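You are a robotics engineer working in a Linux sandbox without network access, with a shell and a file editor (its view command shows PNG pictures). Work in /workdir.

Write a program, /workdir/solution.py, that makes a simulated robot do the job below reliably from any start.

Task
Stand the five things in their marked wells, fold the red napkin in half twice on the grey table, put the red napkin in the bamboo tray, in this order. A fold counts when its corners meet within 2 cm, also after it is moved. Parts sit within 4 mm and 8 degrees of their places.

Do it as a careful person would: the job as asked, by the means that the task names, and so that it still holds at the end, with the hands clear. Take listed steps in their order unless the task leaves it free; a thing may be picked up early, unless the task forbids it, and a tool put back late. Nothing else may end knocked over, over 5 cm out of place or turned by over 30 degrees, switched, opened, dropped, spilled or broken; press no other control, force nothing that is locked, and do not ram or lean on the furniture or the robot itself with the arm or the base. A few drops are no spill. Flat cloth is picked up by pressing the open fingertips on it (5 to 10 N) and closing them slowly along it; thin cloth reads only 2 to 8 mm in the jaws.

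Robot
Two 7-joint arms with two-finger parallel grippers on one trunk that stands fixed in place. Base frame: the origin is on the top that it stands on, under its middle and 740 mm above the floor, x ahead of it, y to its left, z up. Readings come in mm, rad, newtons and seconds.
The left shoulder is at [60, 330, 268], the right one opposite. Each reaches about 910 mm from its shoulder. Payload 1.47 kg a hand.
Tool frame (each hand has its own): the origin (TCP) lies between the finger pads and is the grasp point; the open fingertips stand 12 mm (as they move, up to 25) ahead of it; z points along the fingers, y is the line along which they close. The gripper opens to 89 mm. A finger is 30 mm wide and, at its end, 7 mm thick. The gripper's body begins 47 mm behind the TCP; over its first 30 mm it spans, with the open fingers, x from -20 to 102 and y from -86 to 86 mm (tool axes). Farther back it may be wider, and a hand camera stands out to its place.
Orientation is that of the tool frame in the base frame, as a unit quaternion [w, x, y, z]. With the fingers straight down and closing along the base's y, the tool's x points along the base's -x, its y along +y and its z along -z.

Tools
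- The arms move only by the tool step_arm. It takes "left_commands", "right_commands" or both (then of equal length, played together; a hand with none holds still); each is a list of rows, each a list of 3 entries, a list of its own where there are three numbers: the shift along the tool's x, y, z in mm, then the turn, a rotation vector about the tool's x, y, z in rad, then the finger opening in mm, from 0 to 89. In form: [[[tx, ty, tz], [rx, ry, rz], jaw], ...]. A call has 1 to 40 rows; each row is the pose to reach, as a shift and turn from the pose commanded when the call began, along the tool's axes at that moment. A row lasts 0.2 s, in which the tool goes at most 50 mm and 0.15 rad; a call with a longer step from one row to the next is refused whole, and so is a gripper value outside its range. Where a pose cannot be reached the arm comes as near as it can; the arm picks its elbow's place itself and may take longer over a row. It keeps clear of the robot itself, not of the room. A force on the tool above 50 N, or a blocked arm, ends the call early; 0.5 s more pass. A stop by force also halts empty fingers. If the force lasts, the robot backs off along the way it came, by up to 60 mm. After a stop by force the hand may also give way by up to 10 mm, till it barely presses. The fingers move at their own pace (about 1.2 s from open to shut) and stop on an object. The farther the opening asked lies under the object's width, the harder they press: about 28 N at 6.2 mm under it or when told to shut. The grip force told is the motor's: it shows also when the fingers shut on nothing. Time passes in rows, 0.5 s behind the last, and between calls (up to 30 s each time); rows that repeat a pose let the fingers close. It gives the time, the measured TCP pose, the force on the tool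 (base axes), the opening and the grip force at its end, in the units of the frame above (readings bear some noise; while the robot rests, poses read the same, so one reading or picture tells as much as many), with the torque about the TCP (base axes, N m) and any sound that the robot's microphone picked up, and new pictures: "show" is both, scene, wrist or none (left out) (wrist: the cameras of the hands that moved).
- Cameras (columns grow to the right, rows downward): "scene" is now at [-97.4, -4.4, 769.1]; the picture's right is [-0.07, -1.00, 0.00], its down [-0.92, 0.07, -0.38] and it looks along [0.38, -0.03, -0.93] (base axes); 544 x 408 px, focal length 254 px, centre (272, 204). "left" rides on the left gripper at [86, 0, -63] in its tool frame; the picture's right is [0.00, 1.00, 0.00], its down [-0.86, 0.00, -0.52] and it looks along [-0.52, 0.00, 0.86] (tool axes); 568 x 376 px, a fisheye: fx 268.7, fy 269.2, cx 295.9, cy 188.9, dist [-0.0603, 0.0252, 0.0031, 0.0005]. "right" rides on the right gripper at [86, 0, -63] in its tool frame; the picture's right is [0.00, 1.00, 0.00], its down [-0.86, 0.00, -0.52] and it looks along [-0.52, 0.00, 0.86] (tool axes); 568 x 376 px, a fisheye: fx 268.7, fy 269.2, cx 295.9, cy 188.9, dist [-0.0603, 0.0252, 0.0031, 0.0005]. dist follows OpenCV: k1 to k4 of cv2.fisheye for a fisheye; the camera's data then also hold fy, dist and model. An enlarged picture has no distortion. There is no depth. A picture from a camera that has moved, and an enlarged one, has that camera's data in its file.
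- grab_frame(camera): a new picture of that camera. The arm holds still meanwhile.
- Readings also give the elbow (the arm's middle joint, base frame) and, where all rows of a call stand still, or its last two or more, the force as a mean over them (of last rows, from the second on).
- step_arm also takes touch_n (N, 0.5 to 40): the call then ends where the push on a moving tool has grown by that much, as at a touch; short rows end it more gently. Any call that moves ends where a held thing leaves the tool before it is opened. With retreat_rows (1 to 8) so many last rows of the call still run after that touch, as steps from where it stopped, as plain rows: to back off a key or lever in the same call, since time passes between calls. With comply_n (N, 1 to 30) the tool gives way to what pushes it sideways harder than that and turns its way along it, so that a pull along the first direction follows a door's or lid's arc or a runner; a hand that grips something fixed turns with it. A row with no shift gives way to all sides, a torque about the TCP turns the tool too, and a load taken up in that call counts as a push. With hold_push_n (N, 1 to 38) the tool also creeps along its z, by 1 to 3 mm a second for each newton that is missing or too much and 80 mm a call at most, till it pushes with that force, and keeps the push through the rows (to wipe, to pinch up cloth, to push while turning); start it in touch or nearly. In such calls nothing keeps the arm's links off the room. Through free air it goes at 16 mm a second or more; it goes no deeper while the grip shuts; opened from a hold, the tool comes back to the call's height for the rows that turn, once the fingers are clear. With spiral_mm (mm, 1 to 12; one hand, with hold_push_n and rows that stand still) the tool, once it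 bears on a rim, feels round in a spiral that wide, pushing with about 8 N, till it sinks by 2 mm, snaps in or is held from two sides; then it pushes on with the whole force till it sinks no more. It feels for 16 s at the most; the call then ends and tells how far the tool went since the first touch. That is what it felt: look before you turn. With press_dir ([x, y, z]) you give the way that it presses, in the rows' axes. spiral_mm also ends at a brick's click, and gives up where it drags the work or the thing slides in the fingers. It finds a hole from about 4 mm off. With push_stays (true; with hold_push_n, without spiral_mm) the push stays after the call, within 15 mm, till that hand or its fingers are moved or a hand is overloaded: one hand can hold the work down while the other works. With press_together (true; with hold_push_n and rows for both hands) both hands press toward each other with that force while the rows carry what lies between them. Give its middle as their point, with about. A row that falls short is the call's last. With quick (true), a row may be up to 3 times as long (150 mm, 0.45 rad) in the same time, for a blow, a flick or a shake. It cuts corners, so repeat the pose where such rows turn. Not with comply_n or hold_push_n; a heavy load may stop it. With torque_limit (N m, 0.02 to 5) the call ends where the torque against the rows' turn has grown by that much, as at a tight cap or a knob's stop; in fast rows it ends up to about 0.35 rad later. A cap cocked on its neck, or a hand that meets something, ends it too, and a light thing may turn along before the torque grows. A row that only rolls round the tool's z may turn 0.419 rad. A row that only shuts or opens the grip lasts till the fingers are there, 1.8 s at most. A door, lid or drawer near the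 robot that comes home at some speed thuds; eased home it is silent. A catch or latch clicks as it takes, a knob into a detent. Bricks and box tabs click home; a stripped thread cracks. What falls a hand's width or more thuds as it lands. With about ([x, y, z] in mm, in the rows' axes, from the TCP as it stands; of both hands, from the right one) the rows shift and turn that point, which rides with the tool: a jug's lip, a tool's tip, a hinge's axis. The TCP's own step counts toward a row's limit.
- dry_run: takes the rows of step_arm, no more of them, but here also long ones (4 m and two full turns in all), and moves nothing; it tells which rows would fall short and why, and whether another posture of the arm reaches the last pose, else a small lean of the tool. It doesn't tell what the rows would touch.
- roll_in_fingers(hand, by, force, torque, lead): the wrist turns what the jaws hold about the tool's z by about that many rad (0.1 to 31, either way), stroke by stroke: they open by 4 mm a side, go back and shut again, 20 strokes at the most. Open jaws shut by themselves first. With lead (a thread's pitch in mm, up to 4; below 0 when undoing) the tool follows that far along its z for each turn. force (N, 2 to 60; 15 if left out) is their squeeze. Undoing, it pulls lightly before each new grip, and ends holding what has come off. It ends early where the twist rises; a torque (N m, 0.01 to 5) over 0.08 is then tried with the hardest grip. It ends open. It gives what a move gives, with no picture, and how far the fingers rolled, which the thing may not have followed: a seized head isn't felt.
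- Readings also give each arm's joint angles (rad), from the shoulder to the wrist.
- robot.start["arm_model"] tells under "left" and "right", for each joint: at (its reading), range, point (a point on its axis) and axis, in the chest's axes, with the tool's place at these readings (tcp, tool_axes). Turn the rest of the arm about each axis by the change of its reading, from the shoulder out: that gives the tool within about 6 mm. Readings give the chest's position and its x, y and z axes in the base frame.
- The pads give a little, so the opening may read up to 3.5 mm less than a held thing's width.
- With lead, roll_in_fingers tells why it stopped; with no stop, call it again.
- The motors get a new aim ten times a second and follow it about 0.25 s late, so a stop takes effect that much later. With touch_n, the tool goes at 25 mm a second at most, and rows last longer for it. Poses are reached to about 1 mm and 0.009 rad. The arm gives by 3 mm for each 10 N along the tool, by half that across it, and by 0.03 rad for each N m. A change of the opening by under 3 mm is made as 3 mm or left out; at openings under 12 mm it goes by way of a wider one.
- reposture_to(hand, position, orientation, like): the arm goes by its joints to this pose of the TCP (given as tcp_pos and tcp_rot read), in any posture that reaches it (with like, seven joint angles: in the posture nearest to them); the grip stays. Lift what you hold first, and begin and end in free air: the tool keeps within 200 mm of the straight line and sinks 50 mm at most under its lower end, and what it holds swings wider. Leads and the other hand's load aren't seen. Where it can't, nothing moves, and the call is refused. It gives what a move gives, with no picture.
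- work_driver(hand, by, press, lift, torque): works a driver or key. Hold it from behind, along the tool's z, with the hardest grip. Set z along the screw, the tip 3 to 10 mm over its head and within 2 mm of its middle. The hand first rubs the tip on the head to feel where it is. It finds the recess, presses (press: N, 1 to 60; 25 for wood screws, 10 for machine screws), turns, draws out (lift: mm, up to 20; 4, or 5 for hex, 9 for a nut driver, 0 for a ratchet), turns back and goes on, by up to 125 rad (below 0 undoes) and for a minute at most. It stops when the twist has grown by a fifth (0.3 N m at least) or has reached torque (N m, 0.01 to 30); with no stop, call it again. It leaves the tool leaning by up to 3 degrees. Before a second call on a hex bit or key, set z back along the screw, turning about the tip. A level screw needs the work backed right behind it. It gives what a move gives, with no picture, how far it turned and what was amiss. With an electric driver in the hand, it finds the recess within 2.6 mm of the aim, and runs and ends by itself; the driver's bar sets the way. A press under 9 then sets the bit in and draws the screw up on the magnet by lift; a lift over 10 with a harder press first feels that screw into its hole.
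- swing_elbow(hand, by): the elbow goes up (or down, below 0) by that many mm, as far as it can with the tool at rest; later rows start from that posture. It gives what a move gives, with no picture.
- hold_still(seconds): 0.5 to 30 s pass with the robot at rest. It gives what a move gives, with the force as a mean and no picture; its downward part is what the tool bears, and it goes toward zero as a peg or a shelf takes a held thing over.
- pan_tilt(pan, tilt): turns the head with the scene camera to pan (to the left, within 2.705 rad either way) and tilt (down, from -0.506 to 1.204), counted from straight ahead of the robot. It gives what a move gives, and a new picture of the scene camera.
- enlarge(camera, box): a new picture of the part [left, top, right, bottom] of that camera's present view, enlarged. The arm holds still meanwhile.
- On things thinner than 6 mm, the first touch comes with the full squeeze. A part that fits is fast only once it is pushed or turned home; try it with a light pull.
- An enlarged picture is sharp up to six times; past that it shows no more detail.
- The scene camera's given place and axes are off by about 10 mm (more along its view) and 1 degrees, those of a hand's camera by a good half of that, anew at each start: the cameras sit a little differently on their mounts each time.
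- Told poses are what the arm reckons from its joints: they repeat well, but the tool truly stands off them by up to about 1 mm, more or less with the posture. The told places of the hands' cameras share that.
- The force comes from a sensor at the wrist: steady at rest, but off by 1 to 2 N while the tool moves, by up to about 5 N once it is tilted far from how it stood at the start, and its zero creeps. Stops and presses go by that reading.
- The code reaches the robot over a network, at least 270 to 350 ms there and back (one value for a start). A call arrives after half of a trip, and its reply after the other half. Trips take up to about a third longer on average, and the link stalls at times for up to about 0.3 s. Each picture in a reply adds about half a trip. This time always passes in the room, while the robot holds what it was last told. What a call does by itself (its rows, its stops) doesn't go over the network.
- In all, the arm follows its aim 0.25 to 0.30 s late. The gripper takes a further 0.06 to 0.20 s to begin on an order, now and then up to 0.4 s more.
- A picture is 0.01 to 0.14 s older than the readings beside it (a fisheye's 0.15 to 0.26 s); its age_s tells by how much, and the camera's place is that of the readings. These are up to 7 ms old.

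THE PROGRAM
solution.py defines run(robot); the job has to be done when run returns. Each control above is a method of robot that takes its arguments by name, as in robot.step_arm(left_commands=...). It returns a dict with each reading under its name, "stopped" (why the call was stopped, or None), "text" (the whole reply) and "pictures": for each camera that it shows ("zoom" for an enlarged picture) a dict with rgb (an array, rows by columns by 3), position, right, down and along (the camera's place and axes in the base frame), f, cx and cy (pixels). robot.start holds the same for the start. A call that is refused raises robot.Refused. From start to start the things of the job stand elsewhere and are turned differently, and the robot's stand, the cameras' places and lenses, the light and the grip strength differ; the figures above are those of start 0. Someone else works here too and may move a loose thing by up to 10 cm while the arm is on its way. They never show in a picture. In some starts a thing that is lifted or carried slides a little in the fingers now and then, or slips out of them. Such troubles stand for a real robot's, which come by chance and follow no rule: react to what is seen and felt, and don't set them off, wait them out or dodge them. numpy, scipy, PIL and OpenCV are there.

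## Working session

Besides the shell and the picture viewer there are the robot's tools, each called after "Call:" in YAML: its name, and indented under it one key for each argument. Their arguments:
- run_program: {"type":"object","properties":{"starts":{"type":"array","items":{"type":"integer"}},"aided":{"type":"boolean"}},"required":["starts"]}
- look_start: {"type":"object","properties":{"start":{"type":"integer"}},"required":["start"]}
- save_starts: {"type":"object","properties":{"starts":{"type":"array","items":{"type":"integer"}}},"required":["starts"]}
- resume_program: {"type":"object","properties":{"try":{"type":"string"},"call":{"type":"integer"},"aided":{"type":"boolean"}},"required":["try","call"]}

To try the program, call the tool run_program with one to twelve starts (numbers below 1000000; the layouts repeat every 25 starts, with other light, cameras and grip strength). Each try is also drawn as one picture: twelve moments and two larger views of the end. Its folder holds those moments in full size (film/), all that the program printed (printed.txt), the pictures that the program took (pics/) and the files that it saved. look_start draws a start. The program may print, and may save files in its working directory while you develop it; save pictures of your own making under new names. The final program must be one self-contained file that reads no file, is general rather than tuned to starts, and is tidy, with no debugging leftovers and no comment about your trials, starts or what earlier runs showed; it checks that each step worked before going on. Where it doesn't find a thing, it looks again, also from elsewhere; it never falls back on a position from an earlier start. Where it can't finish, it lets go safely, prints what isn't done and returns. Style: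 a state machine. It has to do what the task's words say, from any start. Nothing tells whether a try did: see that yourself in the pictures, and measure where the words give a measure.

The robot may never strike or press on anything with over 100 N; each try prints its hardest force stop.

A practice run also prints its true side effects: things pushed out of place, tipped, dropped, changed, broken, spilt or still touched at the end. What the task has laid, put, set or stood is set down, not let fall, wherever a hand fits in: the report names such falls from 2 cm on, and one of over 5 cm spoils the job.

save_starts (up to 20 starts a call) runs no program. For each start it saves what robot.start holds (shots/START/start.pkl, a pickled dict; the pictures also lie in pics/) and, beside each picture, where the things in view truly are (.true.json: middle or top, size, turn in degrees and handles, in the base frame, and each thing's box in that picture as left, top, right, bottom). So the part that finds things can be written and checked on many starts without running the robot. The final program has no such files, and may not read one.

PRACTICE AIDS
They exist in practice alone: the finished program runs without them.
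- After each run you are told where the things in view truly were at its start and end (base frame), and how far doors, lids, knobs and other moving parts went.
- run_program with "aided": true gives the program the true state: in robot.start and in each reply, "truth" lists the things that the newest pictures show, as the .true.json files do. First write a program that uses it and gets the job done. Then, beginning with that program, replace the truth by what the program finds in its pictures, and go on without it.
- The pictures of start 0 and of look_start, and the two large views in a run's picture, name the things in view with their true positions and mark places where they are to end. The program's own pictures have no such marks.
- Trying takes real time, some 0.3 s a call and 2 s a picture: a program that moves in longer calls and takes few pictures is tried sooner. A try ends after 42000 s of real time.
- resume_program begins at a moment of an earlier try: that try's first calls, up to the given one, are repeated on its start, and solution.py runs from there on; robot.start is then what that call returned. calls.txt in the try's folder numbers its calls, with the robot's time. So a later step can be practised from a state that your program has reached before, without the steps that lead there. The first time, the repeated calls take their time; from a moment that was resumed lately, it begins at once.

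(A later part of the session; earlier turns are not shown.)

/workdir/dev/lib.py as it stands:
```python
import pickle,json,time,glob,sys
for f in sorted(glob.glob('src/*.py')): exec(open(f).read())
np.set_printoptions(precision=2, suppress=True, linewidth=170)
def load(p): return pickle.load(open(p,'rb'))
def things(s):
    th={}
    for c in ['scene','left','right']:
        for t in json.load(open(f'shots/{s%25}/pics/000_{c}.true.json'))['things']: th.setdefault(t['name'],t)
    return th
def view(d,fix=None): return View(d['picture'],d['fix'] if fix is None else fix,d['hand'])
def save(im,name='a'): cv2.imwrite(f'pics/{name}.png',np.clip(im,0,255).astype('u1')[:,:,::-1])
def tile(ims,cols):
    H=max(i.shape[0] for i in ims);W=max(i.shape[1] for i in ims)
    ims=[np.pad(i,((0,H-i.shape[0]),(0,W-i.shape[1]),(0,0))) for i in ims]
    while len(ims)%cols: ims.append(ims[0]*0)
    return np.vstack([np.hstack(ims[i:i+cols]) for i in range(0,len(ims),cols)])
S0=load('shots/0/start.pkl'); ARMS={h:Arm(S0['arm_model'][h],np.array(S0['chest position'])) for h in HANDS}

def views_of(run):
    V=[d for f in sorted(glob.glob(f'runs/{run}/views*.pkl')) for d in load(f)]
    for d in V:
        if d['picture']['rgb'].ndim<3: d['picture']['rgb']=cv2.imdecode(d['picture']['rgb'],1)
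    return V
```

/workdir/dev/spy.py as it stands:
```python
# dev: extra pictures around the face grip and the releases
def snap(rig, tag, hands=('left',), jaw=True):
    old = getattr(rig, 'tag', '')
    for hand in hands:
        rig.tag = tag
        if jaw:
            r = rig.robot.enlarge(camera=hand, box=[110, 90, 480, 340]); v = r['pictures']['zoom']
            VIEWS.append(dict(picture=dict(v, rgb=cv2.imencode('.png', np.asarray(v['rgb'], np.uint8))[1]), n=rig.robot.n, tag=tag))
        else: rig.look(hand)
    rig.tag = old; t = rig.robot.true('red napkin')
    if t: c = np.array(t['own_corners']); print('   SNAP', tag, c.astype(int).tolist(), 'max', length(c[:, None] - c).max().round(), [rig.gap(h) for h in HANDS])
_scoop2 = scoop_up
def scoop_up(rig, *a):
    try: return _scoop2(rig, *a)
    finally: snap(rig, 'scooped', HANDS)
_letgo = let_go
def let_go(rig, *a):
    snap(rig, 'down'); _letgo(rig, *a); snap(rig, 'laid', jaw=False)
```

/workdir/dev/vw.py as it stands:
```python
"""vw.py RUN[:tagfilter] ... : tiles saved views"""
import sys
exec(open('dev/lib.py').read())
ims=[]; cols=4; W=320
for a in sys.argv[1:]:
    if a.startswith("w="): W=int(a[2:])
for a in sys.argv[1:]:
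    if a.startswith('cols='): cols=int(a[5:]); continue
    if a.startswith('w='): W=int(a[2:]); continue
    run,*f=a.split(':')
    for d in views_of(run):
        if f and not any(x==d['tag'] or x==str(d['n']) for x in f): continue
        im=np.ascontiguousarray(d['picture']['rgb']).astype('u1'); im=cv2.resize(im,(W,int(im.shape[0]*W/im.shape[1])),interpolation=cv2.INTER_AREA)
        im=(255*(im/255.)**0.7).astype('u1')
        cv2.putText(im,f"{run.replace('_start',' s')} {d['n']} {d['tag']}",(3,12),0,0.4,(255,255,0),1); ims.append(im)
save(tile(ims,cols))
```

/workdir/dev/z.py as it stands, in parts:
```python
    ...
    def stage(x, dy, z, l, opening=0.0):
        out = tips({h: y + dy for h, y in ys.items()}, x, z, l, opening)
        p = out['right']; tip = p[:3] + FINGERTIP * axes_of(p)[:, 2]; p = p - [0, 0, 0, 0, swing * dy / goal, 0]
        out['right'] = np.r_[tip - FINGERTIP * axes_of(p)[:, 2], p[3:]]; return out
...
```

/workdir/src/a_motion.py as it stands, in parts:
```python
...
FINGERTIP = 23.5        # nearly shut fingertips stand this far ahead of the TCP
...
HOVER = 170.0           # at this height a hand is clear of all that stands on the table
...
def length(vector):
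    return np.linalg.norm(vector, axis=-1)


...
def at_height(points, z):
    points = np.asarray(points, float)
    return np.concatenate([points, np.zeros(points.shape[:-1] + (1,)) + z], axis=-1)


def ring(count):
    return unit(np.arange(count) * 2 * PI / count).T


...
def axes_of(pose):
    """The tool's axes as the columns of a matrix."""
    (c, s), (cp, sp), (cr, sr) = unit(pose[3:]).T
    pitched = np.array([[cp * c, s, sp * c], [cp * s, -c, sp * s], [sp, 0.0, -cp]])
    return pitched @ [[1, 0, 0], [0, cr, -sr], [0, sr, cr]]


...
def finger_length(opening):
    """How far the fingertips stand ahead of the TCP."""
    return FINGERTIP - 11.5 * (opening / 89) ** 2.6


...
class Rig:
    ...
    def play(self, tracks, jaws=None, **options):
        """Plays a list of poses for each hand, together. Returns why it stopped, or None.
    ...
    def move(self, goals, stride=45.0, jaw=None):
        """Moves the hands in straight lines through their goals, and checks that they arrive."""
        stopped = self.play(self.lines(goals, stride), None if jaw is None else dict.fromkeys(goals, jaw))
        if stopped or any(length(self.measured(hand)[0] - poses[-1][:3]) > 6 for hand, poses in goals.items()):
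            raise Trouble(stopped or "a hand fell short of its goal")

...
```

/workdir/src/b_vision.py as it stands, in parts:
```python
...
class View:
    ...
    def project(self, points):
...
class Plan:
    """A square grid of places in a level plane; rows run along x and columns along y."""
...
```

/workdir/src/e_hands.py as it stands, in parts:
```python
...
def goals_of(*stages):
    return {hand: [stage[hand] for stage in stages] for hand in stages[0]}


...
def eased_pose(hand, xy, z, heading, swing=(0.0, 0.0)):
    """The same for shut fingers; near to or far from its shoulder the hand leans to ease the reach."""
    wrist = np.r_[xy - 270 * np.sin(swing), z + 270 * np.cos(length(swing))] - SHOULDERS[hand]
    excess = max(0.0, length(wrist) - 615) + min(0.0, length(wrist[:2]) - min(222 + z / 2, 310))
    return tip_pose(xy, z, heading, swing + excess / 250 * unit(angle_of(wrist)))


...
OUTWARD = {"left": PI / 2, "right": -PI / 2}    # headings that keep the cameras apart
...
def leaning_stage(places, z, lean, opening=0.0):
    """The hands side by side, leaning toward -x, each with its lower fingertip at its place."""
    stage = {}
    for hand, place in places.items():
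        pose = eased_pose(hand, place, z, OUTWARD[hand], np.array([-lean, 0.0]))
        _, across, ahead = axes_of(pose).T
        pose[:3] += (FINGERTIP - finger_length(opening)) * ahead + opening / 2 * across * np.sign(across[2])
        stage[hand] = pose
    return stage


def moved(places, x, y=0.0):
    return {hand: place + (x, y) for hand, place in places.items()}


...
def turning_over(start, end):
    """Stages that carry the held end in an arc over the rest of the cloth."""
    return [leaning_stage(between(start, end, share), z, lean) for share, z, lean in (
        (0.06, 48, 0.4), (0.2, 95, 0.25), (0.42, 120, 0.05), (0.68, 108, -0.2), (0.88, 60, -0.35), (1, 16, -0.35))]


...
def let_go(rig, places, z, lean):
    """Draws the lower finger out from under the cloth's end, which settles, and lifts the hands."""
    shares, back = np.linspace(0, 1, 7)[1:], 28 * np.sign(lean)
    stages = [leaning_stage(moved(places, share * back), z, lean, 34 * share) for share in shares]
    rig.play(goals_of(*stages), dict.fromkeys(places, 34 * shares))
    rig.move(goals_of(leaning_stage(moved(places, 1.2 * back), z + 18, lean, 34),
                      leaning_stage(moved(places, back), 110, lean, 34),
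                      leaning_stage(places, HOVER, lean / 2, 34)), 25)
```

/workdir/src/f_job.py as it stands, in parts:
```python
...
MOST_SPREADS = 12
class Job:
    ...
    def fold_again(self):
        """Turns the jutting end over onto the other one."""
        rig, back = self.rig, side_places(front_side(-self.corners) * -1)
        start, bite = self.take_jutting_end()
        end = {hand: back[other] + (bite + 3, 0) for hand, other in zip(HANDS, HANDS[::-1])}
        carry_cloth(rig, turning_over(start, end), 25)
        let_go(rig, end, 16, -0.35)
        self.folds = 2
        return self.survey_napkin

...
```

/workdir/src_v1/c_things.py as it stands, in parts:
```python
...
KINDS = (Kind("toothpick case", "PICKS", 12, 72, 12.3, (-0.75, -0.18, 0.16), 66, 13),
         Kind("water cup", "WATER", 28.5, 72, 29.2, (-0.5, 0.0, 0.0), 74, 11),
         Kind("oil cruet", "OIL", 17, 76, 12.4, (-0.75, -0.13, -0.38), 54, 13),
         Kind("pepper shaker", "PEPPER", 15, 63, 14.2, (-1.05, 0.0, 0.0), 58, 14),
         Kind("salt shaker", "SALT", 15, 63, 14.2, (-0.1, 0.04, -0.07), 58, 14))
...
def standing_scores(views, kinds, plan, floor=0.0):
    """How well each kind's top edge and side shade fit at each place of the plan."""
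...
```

View /workdir/pics/a.png

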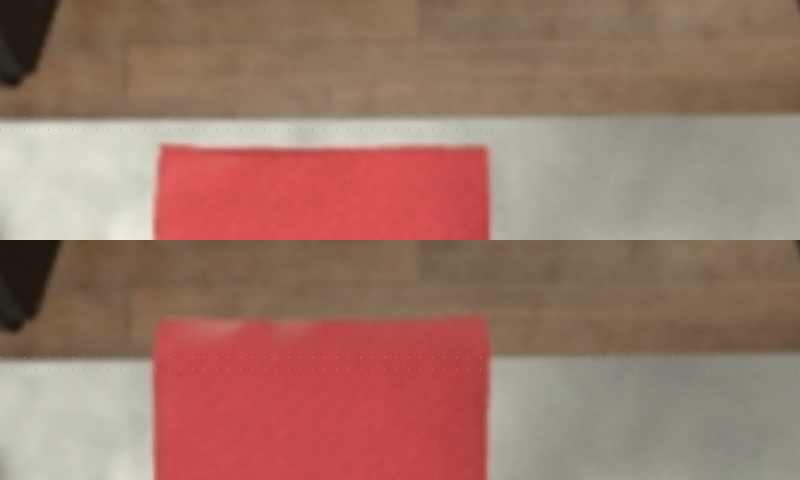

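```bash
cd /workdir && cat runs/054_start0/log.txt | cut -c1-400
```

```text
pos True [array([0.23, 0.43, 0.29, 1.69, 0.11, 1.24, 2.02]), array([0.41, 0.41, 0.  , 1.68, 0.19, 1.35, 1.9 ])]
-22 204 0.35 right hand would fall short: row 6, 7 (row 6: the arm would meet the robot's body; short by 9.0 mm and 0.0 rad; another posture of the arm reaches the last pose)
-22 204 0.25 every row is in reach
-22 204 0.15 every row is in reach
-22 204 0.0 every row is in reach
-22 230 0.35 right hand would fall short: row 6 (row 6: the arm would meet the robot's body; short by 4.0 mm and 0.0 rad; another posture of the arm reaches the last pose)
-22 230 0.25 every row is in reach
-22 230 0.15 every row is in reach
-22 230 0.0 every row is in reach
pos True [array([0.26, 0.43, 0.29, 1.69, 0.12, 1.22, 2.03]), array([ 0.39,  0.41, -0.01,  1.67,  0.19,  1.38,  1.88])]
-36 204 0.35 right hand would fall short: row 6, 7 (row 6: the arm would meet the robot's body; short by 19.0 mm and 0.017 rad; another posture of the arm reaches the last pose)
-36 204 0.25 every row is in reach
-36 204 0.15 every row is in reach
-36 204 0.0 every row is in reach
-36 230 0.35 right hand would fall short: row 6, 7 (row 6: the arm would meet the robot's body; short by 7.0 mm and 0.0 rad; another posture of the arm reaches the last pose)
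-36 230 0.25 every row is in reach
-36 230 0.15 every row is in reach
-36 230 0.0 every row is in reach
pos True [array([0.28, 0.43, 0.3 , 1.7 , 0.13, 1.16, 2.05]), array([ 0.37,  0.41, -0.02,  1.67,  0.17,  1.4 ,  1.86])]
-55 204 0.35 left hand would fall short: row 9 (row 9: the arm would meet the other arm; short by 20.0 mm and 0.0 rad; another posture of the arm reaches the last pose) | right hand would fall short: row 6, 7, 9 (row 6: the arm would meet the robot's body; short by 15.0 mm and 0.017 rad; another posture of the arm reaches the last pose)
-55 204 0.25 left hand would fall short: row 9 (row 9: the arm would meet the other arm; short by 19.0 mm and 0.0 rad; another posture of the arm reaches the last pose) | right hand would fall short: row 9 (row 9: the arm would meet the other arm; short by 20.0 mm and 0.035 rad; another posture of the arm reaches the last pose)
-55 204 0.15 every row is in reach
-55 204 0.0 every row is in reach
-55 230 0.35 left hand would fall short: row 9 (row 9: the arm would meet the other arm; short by 9.0 mm and 0.0 rad; another posture of the arm reaches the last pose) | right hand would fall short: row 9 (row 9: the arm would meet the other arm; short by 19.0 mm and 0.035 rad; another posture of the arm reaches the last pose)
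-55 230 0.25 every row is in reach
-55 230 0.15 every row is in reach
-55 230 0.0 every row is in reach
pos True [array([0.21, 0.43, 0.28, 1.68, 0.1 , 1.29, 2.  ]), array([0.43, 0.41, 0.02, 1.68, 0.2 , 1.3 , 1.92])]
0 204 0.35 left hand would fall short: row 6 (row 6: the arm would meet the robot's body; short by 9.0 mm and 0.0 rad; another posture of the arm reaches the last pose)
0 204 0.25 every row is in reach
0 204 0.15 every row is in reach
0 204 0.0 every row is in reach
0 230 0.35 every row is in reach
0 230 0.25 every row is in reach
0 230 0.15 every row is in reach
0 230 0.0 every row is in reach
```

```bash
cd /workdir && python3 - <<'EOF'
import re
p='src/e_hands.py'; s=open(p).read()
s=s.replace('''        pose = eased_pose(hand, place, z, OUTWARD[hand], np.array([-lean, 0.0]))
        _, across, ahead = axes_of(pose).T
        pose[:3] += (FINGERTIP - finger_length(opening)) * ahead + opening / 2 * across * np.sign(across[2])
        stage[hand] = pose
''','''        inward = np.array([-np.sign(lean), 0.0, 0.0]) * opening / 2
        pose = eased_pose(hand, place + inward[:2], z, OUTWARD[hand], np.array([-lean, 0.0]))
        _, across, ahead = axes_of(pose).T
        pose[:3] += (FINGERTIP - finger_length(opening)) * ahead + across * (across @ inward) - inward
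        stage[hand] = pose
''')
s=s.replace('(0.06, 48, 0.4), (0.2, 95, 0.25), (0.42, 120, 0.05), (0.68, 108, -0.2), (0.88, 60, -0.35), (1, 16, -0.35))]',
            '(0.06, 48, 0.4), (0.2, 95, 0.3), (0.42, 120, 0.15), (0.68, 108, 0), (0.88, 60, -0.15), (1, 16, -0.2))]')
s=s.replace('''    shares, back = np.linspace(0, 1, 7)[1:], 28 * np.sign(lean)
    stages = [leaning_stage(moved(places, share * back), z, lean, 34 * share) for share in shares]
    rig.play(goals_of(*stages), dict.fromkeys(places, 34 * shares))
    rig.move(goals_of(leaning_stage(moved(places, 1.2 * back), z + 18, lean, 34),
                      leaning_stage(moved(places, back), 110, lean, 34),
                      leaning_stage(places, HOVER, lean / 2, 34)), 25)''','''    shares, back = np.linspace(0, 1, 7)[1:], 30 * np.sign(lean)
    stages = [leaning_stage(moved(places, share * back), z, lean, 28 * share) for share in shares]
    rig.play(goals_of(*stages), dict.fromkeys(places, 28 * shares))
    rig.move(goals_of(leaning_stage(moved(places, 1.15 * back), z + 20, lean, 28),
                      leaning_stage(moved(places, back), 75, lean, 28),
                      leaning_stage(moved(places, 40 if lean < 0 else 0), HOVER, 0.2, 28)), 25)''')
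open(p,'w').write(s)
p='src/f_job.py'; s=open(p).read()
s=s.replace("let_go(rig, end, 16, -0.35)","let_go(rig, end, 16, -0.2)")
open(p,'w').write(s)
EOF
cat > dev/x.py <<'EOF'
MOST_TROUBLES = 1; MOST_SPREADS = 0
def RESUME(job):
    job.folds = 1; job.front = 500.6
    return job.survey_napkin
EOF
python3 build.py dev/log.py dev/fixed.py dev/trace.py dev/spy.py dev/x.py
```

```text
1818 lines
```

Call:
resume_program:
  try: "041_start0"
  call: 180
  aided: true

```text
start 0: the program ran to its end; ended at 563 s after 74 calls; force stops 0; side effects: none; picture: runs/055_start0/film.png
truly, at the start (base frame, mm): salt shaker middle [89.0, -233.0, 32.0], turned -155.0 degrees; pepper shaker middle [356.0, -372.0, 32.0], turned -31.0 degrees; oil cruet middle [430.0, -299.0, 38.0], turned -31.0 degrees; toothpick case middle [225.0, -190.0, 36.0], turned 85.0 degrees; water cup middle [337.0, -213.0, 36.0], turned -119.0 degrees; red napkin middle [321.0, -45.0, 18.0], its own corners [[302.0, -93.0, 1.0], [224.0, -34.0, 17.0], [289.0, 75.0, 1.0], [430.0, -140.0, 3.0]], 32% lying open; grey table top [153.0, -15.0, 0.0], turned -90.0 degrees; taste tray top [341.0, 270.0, 5.0], turned 90.0 degrees; hand grip middle [285.0, -560.0, 6.0], turned 90.0 degrees; bamboo tray middle [301.0, 270.0, 10.0], turned 90.0 degrees; seed catcher middle [285.0, -655.0, 10.0], turned 90.0 degrees; cap nut middle [195.0, -555.0, 9.0], turned -90.0 degrees
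truly, at the end (base frame, mm): salt shaker middle [190.0, 169.0, 37.0], turned 92.0 degrees; pepper shaker middle [190.0, 216.0, 37.0], turned 9.0 degrees; oil cruet middle [191.0, 264.0, 43.0], turned -28.0 degrees; toothpick case middle [190.0, 309.0, 41.0], turned 60.0 degrees; water cup middle [190.0, 360.0, 41.0], turned -111.0 degrees; red napkin middle [351.0, 247.0, 8.0], its own corners [[266.0, 320.0, 10.0], [283.0, 332.0, 6.0], [274.0, 331.0, 11.0], [267.0, 319.0, 7.0]], 27% lying open; grey table top [153.0, -15.0, 0.0], turned -90.0 degrees; taste tray top [343.0, 270.0, 5.0], turned 90.0 degrees; red mailer left inner wall middle [345.0, 624.0, 2.0], turned to 0.0 degrees (shut 90.0, open 0.0); red mailer left wall top middle [345.0, 657.0, 2.0], turned to 0.0 degrees (shut 90.0, open 0.0); red mailer left outer wall middle [345.0, 691.0, 2.0], turned to -0.0 degrees (shut 90.0, open 0.0); red mailer left front ear middle [426.0, 702.0, 2.0], turned to -0.0 degrees (shut 90.0, open 0.0); sea salt tin middle [301.0, 525.0, 9.0], turned 176.0 degrees; red mailer left back ear middle [263.0, 702.0, 2.0], turned to 0.0 degrees (shut 90.0, open 0.0); red mailer middle [345.0, 810.0, 2.0], turned 90.0 degrees; red mailer front wall middle [427.0, 810.0, 2.0], turned to 0.0 degrees (shut 90.0, open 0.0)
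truly, parts that move: red mailer left inner wall turns from 90 (shut) to 0 (open) degrees: 0 at the start, 0 to 0 on the way, 0 at the end; red mailer left wall top turns from 90 (shut) to 0 (open) degrees: 0 at the start, 0 to 0 on the way, 0 at the end; red mailer left outer wall turns from 90 (shut) to 0 (open) degrees: -0 at the start, -0 to -0 on the way, -0 at the end; red mailer left front ear turns from 90 (shut) to 0 (open) degrees: -0 at the start, -0 to -0 on the way, -0 at the end; red mailer left back ear turns from 90 (shut) to 0 (open) degrees: 0 at the start, 0 to 0 on the way, 0 at the end; red mailer front wall turns from 90 (shut) to 0 (open) degrees: 0 at the start, 0 to 0 on the way, 0 at the end; red mailer left lid wing turns from 90 (shut) to 0 (open) degrees: 0 at the start, 0 to 0 on the way, 0 at the end
```

```bash
cd /workdir && cat runs/055_start0/log.txt && grep -n '^ *>' runs/055_start0/calls.log | cut -c1-260 | tail; python3 dev/vw.py 055_start0 w=320 cols=5
```

```text
STATE survey_napkin 366.8 call 0
   TRUE [[487, 58, 1], [153, 59, 1], [149, 59, 9], [480, 59, 2]] 0.49 top 10.0 max 338.0
   square [[148, 59], [153, -107], [485, -103], [485, 62]] sides [337. 167. 333. 165.] stray 4.5 area 0.5 front 500.6
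STATE slide_out 369.4 call 3
STATE survey_napkin 393.7 call 12
   TRUE [[522, 58, -9], [191, 64, 1], [187, 64, 9], [518, 58, 0]] 0.5 top 9.0 max 336.0
   square [[186, 61], [185, -104], [520, -104], [519, 61]] sides [333. 165. 336. 165.] stray 3.3 area 0.5 front 500.6
STATE fold_again 409.1 call 17
   scooped [2.4, 2.8]
   SNAP scooped [[512, 57, 28], [199, 68, 1], [195, 68, 9], [510, 56, 27]] max 318.0 [2.4, 2.8]
   SNAP down [[202, 58, 36], [198, 68, 1], [194, 68, 10], [201, 57, 33]] max 37.0 [2.0, 2.4]
   SNAP laid [[173, 60, 4], [197, 68, 1], [193, 69, 7], [174, 59, 1]] max 25.0 [27.6, 28.4]
STATE survey_napkin 444.9 call 33
   TRUE [[173, 60, 4], [197, 68, 1], [193, 69, 7], [174, 59, 1]] 0.27 top 18.0 max 25.0
   square [[172, 63], [176, -108], [342, -104], [343, 67]] sides [171. 171. 165. 170.] stray 7.3 area 0.26 front 500.6
STATE slide_out 461.4 call 38
STATE survey_napkin 494.0 call 48
   TRUE [[353, 59, 3], [378, 67, 1], [373, 68, 7], [355, 58, 1]] 0.26 top 12.0 max 26.0
   square [[354, 63], [360, -107], [529, -101], [526, 69]] sides [173. 170. 169. 170.] stray 6.8 area 0.26 front 500.6
STATE stow 509.5 call 53
   scooped [7.2, 2.8]
   SNAP scooped [[355, 50, 6], [370, 62, 1], [366, 62, 7], [355, 50, 1]] max 20.0 [7.2, 2.8]
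   SNAP down [[259, 316, 11], [276, 328, 6], [266, 327, 13], [260, 316, 8]] max 21.0 [6.4, 2.8]
   SNAP laid [[266, 320, 10], [283, 332, 6], [274, 331, 11], [267, 319, 7]] max 21.0 [27.6, 28.4]
STATE check_tray 547.0 call 69
   TRUE [[266, 320, 10], [283, 332, 6], [274, 331, 11], [267, 319, 7]] 0.27 top 20.0 max 21.0
   square [[266, 326], [275, 154], [442, 164], [436, 328]] sides [170. 172. 167. 164.] stray 7.6 area 0.26 front 500.6
The job is done.
```

View /workdir/pics/a.png

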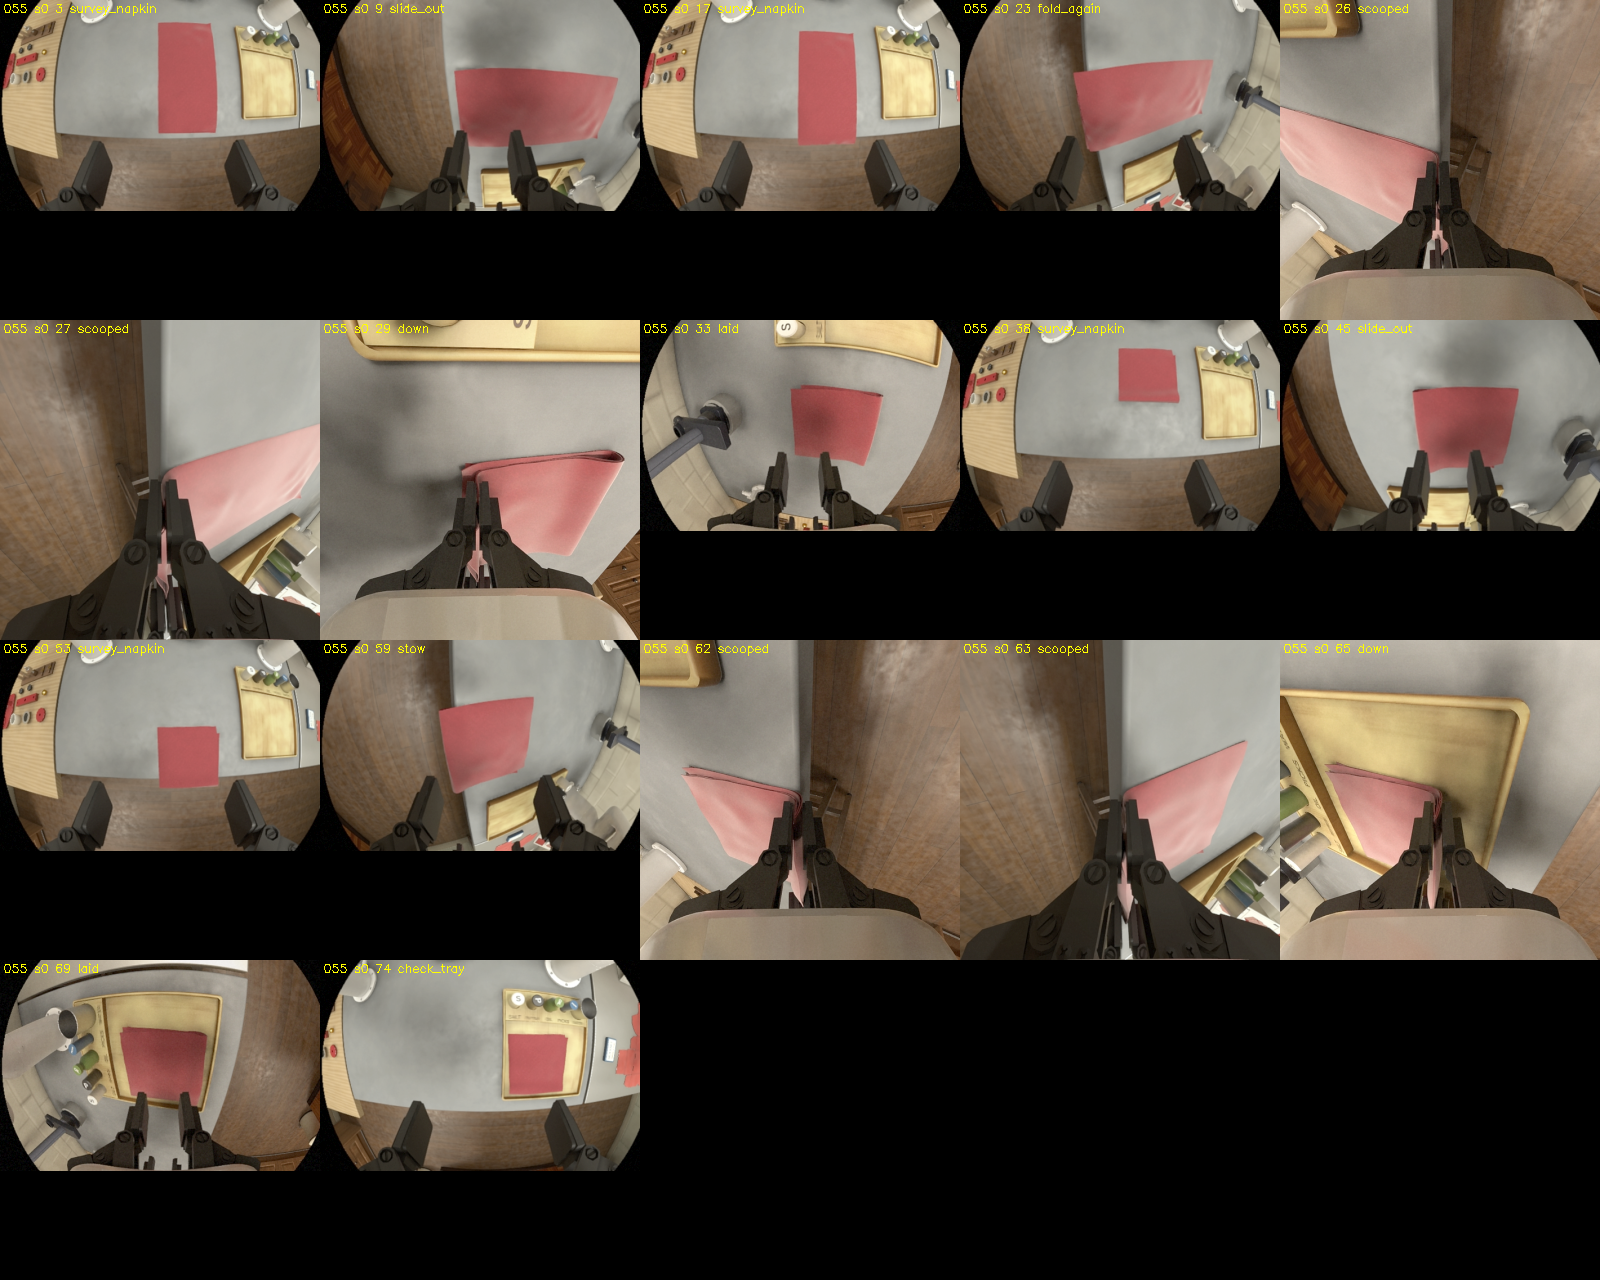

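```bash
cd /workdir && python3 dev/sum.py 041 | cut -c1-420; for s in 17 20 3; do echo == $s; grep -v '^   feel' runs/041_start$s/log.txt | awk '/Trouble/{c++} c<3' | tail -22; done
```

```text
041_start0: +++++ 0.32 SPREAD@138 l2r3 0.95 FOLD_ONCE@161 lxrx 0.49 FOLD_AGAIN@180 rx lx 0.33 0.33 SPREAD@212 l3rx [a hand fell short of its goal@212] LAY_DOWN@223 0.27 SPREAD@240 l2r1 0.85 SPREAD@263 l3r0 0.89 SPREAD@295 l3r0 0.92 SPREAD@319 l3r0 0.89 FOLD_ONCE@343 lxrx 0.5 FOLD_AGAIN@361 rx lx 0.25/40 STOW@384 lxrx 0.25 The job is done.
041_start3: +++ [stopped in row 6 (right hand): the held thing left @112] LOST {'name': 'pepper shaker', 'centre': [370.0, -173.0, 15.0], 'size' Not done: the pepper shaker is not in its well; the salt shaker is not
041_start4: +++++ 0.33 SPREAD@140 l2r3 0.78 SPREAD@163 l2r3 0.83 FOLD_ONCE@185 lxrx 0.49 FOLD_AGAIN@204 rx lx 0.3 0.3 SPREAD@236 l2rx miss rx [a hand fell short of its goal@236] LAY_DOWN@249 0.21 SPREAD@267 l3rx 0.27 SPREAD@289 l2rx miss rx miss rx 0.38 SPREAD@318 l2r3 miss l2 0.73 Not done: the napkin is not folded twice; the napkin is not in the tra
041_start9: +++++ 0.36 SPREAD@137 l2r3 miss r3 0.96 FOLD_ONCE@162 lxrx 0.5 FOLD_AGAIN@180 rx lx 0.25/57 STOW@203 lxrx 0.27 0.27 0.27 SPREAD@233 lx 0.28 SPREAD@256 lxr2 0.68 SPREAD@277 l3r2 miss l3 miss l3 0.82 FOLD_ONCE@307 lxrx miss lx 0.49 FOLD_AGAIN@332 rx lx 0.28 0.28 SPREAD@364 lxrx miss lx 0.68 SPREAD@391 lxrx 0.62 Not done: the napkin is not folded twice; the napkin is not in the tra
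041_start11: +++++ 0.33 SPREAD@137 l2r3 l2 0.89 FOLD_ONCE@163 lxrx 0.49 FOLD_AGAIN@182 rx lx 0.27 0.27 SPREAD@214 lxrx miss lxrx 0.27 SPREAD@249 lxrx rx 0.27 SPREAD@274 lxrx 0.69 SPREAD@314 lxrx 0.6 SPREAD@357 l3rx miss l3 0.71 Not done: the napkin is not folded twice; the napkin is not in the tra
041_start13: +++++ 0.31 SPREAD@147 l2r3 miss l2 0.69 SPREAD@174 l2r3 [the left hand does not hold the napkin@174] LAY_DOWN@184 [the napkin does not show@192]************ Not done: the napkin is not folded twice; the napkin is not in the tra
041_start14: +++++ 0.32 SPREAD@140 l2r3 0.79 SPREAD@163 l3r0 [the left hand does not hold the napkin@163] 0.15 SPREAD@196 r3 0.23 SPREAD@215 l3r1 0.61 SPREAD@246 lxr1 0.64 SPREAD@277 l1r2 0.85 Not done: the napkin is not folded twice; the napkin is not in the tra
041_start17: + [the water cup is not where it was seen@42]************* Not done: the water cup is not in its well; the oil cruet is not in it
041_start19: ++++ [the salt shaker does not go into its well@129] + 0.31 SPREAD@201 l2r3 0.85 FOLD_ONCE@224 lxrx 0.5 FOLD_AGAIN@243 rx lx 0.26/43 0.26/43 SPREAD@275 l1rx rx 0.3 SPREAD@302 l3rx 0.35 SPREAD@326 l3rx 0.4 SPREAD@350 l3rx miss l3 0.44 SPREAD@378 l2rx miss rx [the left hand does not hold the napkin@378] LAY_DOWN@389 [the left arm did not arrive@389] LAY_DOWN@391 0.16 Not done: the napkin is not folded twic
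041_start20: +++ [the pepper shaker is not in the fingers@89] LOST {'name': 'pepper shaker', 'centre': [401.0, -426.0, 32.0], 'size' [the pepper shaker is not where it was seen@133] [the pepper shaker is not in the fingers@157] LOST {'name': 'pepper shaker', 'centre': [401.0, -426.0, 32.0], 'size' [the pepper shaker is not where it was seen@201]*** [the pepper shaker is not in the fingers@297] LOST {'name': 'pepper s
== 17
STATE carry 47.1 call 25
STATE place 53.2 call 26
   top PICKS 95.0 [ 2.19 -0.37]
STATE check_seat 65.1 call 33
   top PICKS 5.0 [-0.8  -0.23]
STATE survey_things 67.5 call 36
STATE pick 78.2 call 42
   top WATER 0.0 None
Trouble: the water cup is not where it was seen
STATE recover 83.8 call 46
STATE locate_tray 87.1 call 48
STATE measure_wells 92.5 call 51
STATE survey_things 110.3 call 60
STATE pick 120.6 call 66
   top WATER 0.0 None
Trouble: the water cup is not where it was seen
STATE recover 127.9 call 70
STATE locate_tray 131.8 call 72
STATE measure_wells 135.2 call 75
STATE survey_things 152.9 call 84
STATE pick 163.3 call 90
   top WATER 0.0 None
== 20
STATE place 136.6 call 73
   top OIL 95.0 [ 0.89 -0.48]
STATE check_seat 149.2 call 80
   top OIL 5.0 [-0.11  0.2 ]
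STATE survey_things 151.6 call 83
STATE pick 162.1 call 89
   top PEPPER 0.0 [-9.74 -7.32]
Trouble: the pepper shaker is not in the fingers
STATE recover 170.6 call 95
LOST {'name': 'pepper shaker', 'centre': [401.0, -426.0, 32.0], 'size': [30.0, 30.0, 63.0], 'yaw': -68.0, 'tilt': 0, 'foot_top_z': [0.0, 63.0]}
STATE locate_tray 203.9 call 115
STATE measure_wells 207.6 call 118
STATE survey_things 225.8 call 127
STATE pick 236.3 call 133
   top PEPPER 0.0 None
Trouble: the pepper shaker is not where it was seen
STATE recover 241.9 call 137
STATE locate_tray 245.2 call 139
STATE measure_wells 250.7 call 142
STATE survey_things 268.4 call 151
STATE pick 278.0 call 157
   top PEPPER 0.0 [-11.34  -7.63]
== 3
   top WATER 0.0 [-1.16  0.02]
STATE carry 92.8 call 48
STATE place 99.1 call 49
   top WATER 95.0 [ 1.15 -0.99]
STATE check_seat 111.9 call 56
   top WATER 5.0 [-0.22  0.48]
STATE survey_things 114.5 call 59
STATE pick 125.1 call 65
   top OIL 0.0 [ 2.06 -0.94]
STATE carry 135.1 call 71
STATE place 140.8 call 72
   top OIL 95.0 [ 2.58 -2.28]
STATE check_seat 182.4 call 97
   top OIL 5.0 [-1.24  0.65]
STATE survey_things 186.7 call 100
STATE pick 197.0 call 106
   top PEPPER 0.0 [ 1.2  -0.52]
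STATE carry 208.0 call 112
Trouble: stopped in row 6 (right hand): the held thing left the tool; the commanded pose is now the measured one
STATE recover 209.9 call 113
LOST {'name': 'pepper shaker', 'centre': [370.0, -173.0, 15.0], 'size': [30.0, 30.0, 63.0], 'yaw': -55.0, 'tilt': 90, 'foot_top_z': [-6.0, 36.0]}
Not done: the pepper shaker is not in its well; the salt shaker is not in its well; the napkin is not folded twice; the napkin is not in the tray.
```

```bash
cd /workdir && cat > dev/t23.py <<'EOF'
exec(open('dev/lib.py').read())
ims=[]
for run,ns,kind in (('041_start17',(39,42,46),KINDS[1]),('041_start20',(86,89,93),KINDS[3])):
    V=views_of(run); print([ (d['n'],d['tag']) for d in V][:24])
    sel=[d for d in V if ns[0]-1<=d['n']<=ns[-1]+1][:3]
    t=[t for d in sel for t in d['truth'] if t['name']==kind.name][0]; c=np.array(t['centre'][:2]); print(t)
    P=Plan((40,-560),(540,100),2.0); sc=standing_scores([view(d) for d in sel[:2]],[kind],P)[kind]
    print('best',P.places.reshape(-1,2)[sc.argmax()],sc.max(),'at true',sc[length(P.places-c)<3].max())
    for d in sel:
        v=view(d); px=v.project(np.r_[c,kind.height]); im=v.rgb.copy()
        for p in v.project(at_height(c+ring(16)*kind.top,kind.height)): cv2.circle(im,tuple(int(round(a)) for a in p),0,(255,0,0),-1)
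        x,y=np.clip(px.astype(int),70,(498,306)); ims.append(cv2.resize(255*(im[y-70:y+70,x-70:x+70]/255)**0.7,None,fx=3,fy=3))
save(tile(ims,3))
EOF
python3 dev/t23.py
```

```text
[(4, 'locate_tray'), (7, 'measure_wells'), (10, 'measure_wells'), (13, 'measure_wells'), (16, 'survey_things'), (19, 'survey_things'), (23, 'pick'), (28, 'place'), (36, 'check_seat'), (39, 'survey_things'), (42, 'survey_things'), (46, 'pick'), (51, 'locate_tray'), (54, 'measure_wells'), (57, 'measure_wells'), (60, 'measure_wells'), (63, 'survey_things'), (66, 'survey_things'), (70, 'pick'), (75, 'locate_tray'), (78, 'measure_wells'), (81, 'measure_wells'), (84, 'measure_wells'), (87, 'survey_things')]
{'name': 'water cup', 'centre': [394.0, -393.0, 36.0], 'size': [58.0, 57.0, 72.0], 'yaw': 111.0, 'tilt': 0, 'foot_top_z': [0.0, 72.0]}
best [ 52. -24.] 0.31202843654466755 at true 0.18028801716620516
[(4, 'locate_tray'), (7, 'measure_wells'), (10, 'measure_wells'), (13, 'measure_wells'), (16, 'survey_things'), (19, 'survey_things'), (24, 'pick'), (29, 'place'), (37, 'check_seat'), (40, 'survey_things'), (43, 'survey_things'), (47, 'pick'), (52, 'place'), (60, 'check_seat'), (63, 'survey_things'), (66, 'survey_things'), (70, 'pick'), (75, 'place'), (83, 'check_seat'), (86, 'survey_things'), (89, 'survey_things'), (93, 'pick'), (100, 'lost'), (103, 'lost')]
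{'name': 'pepper shaker', 'centre': [398.0, -426.0, 32.0], 'size': [30.0, 30.0, 63.0], 'yaw': -72.0, 'tilt': 0, 'foot_top_z': [0.0, 63.0]}
best [ 404. -446.] 0.23400252753787906 at true 0.2040991027903327
```

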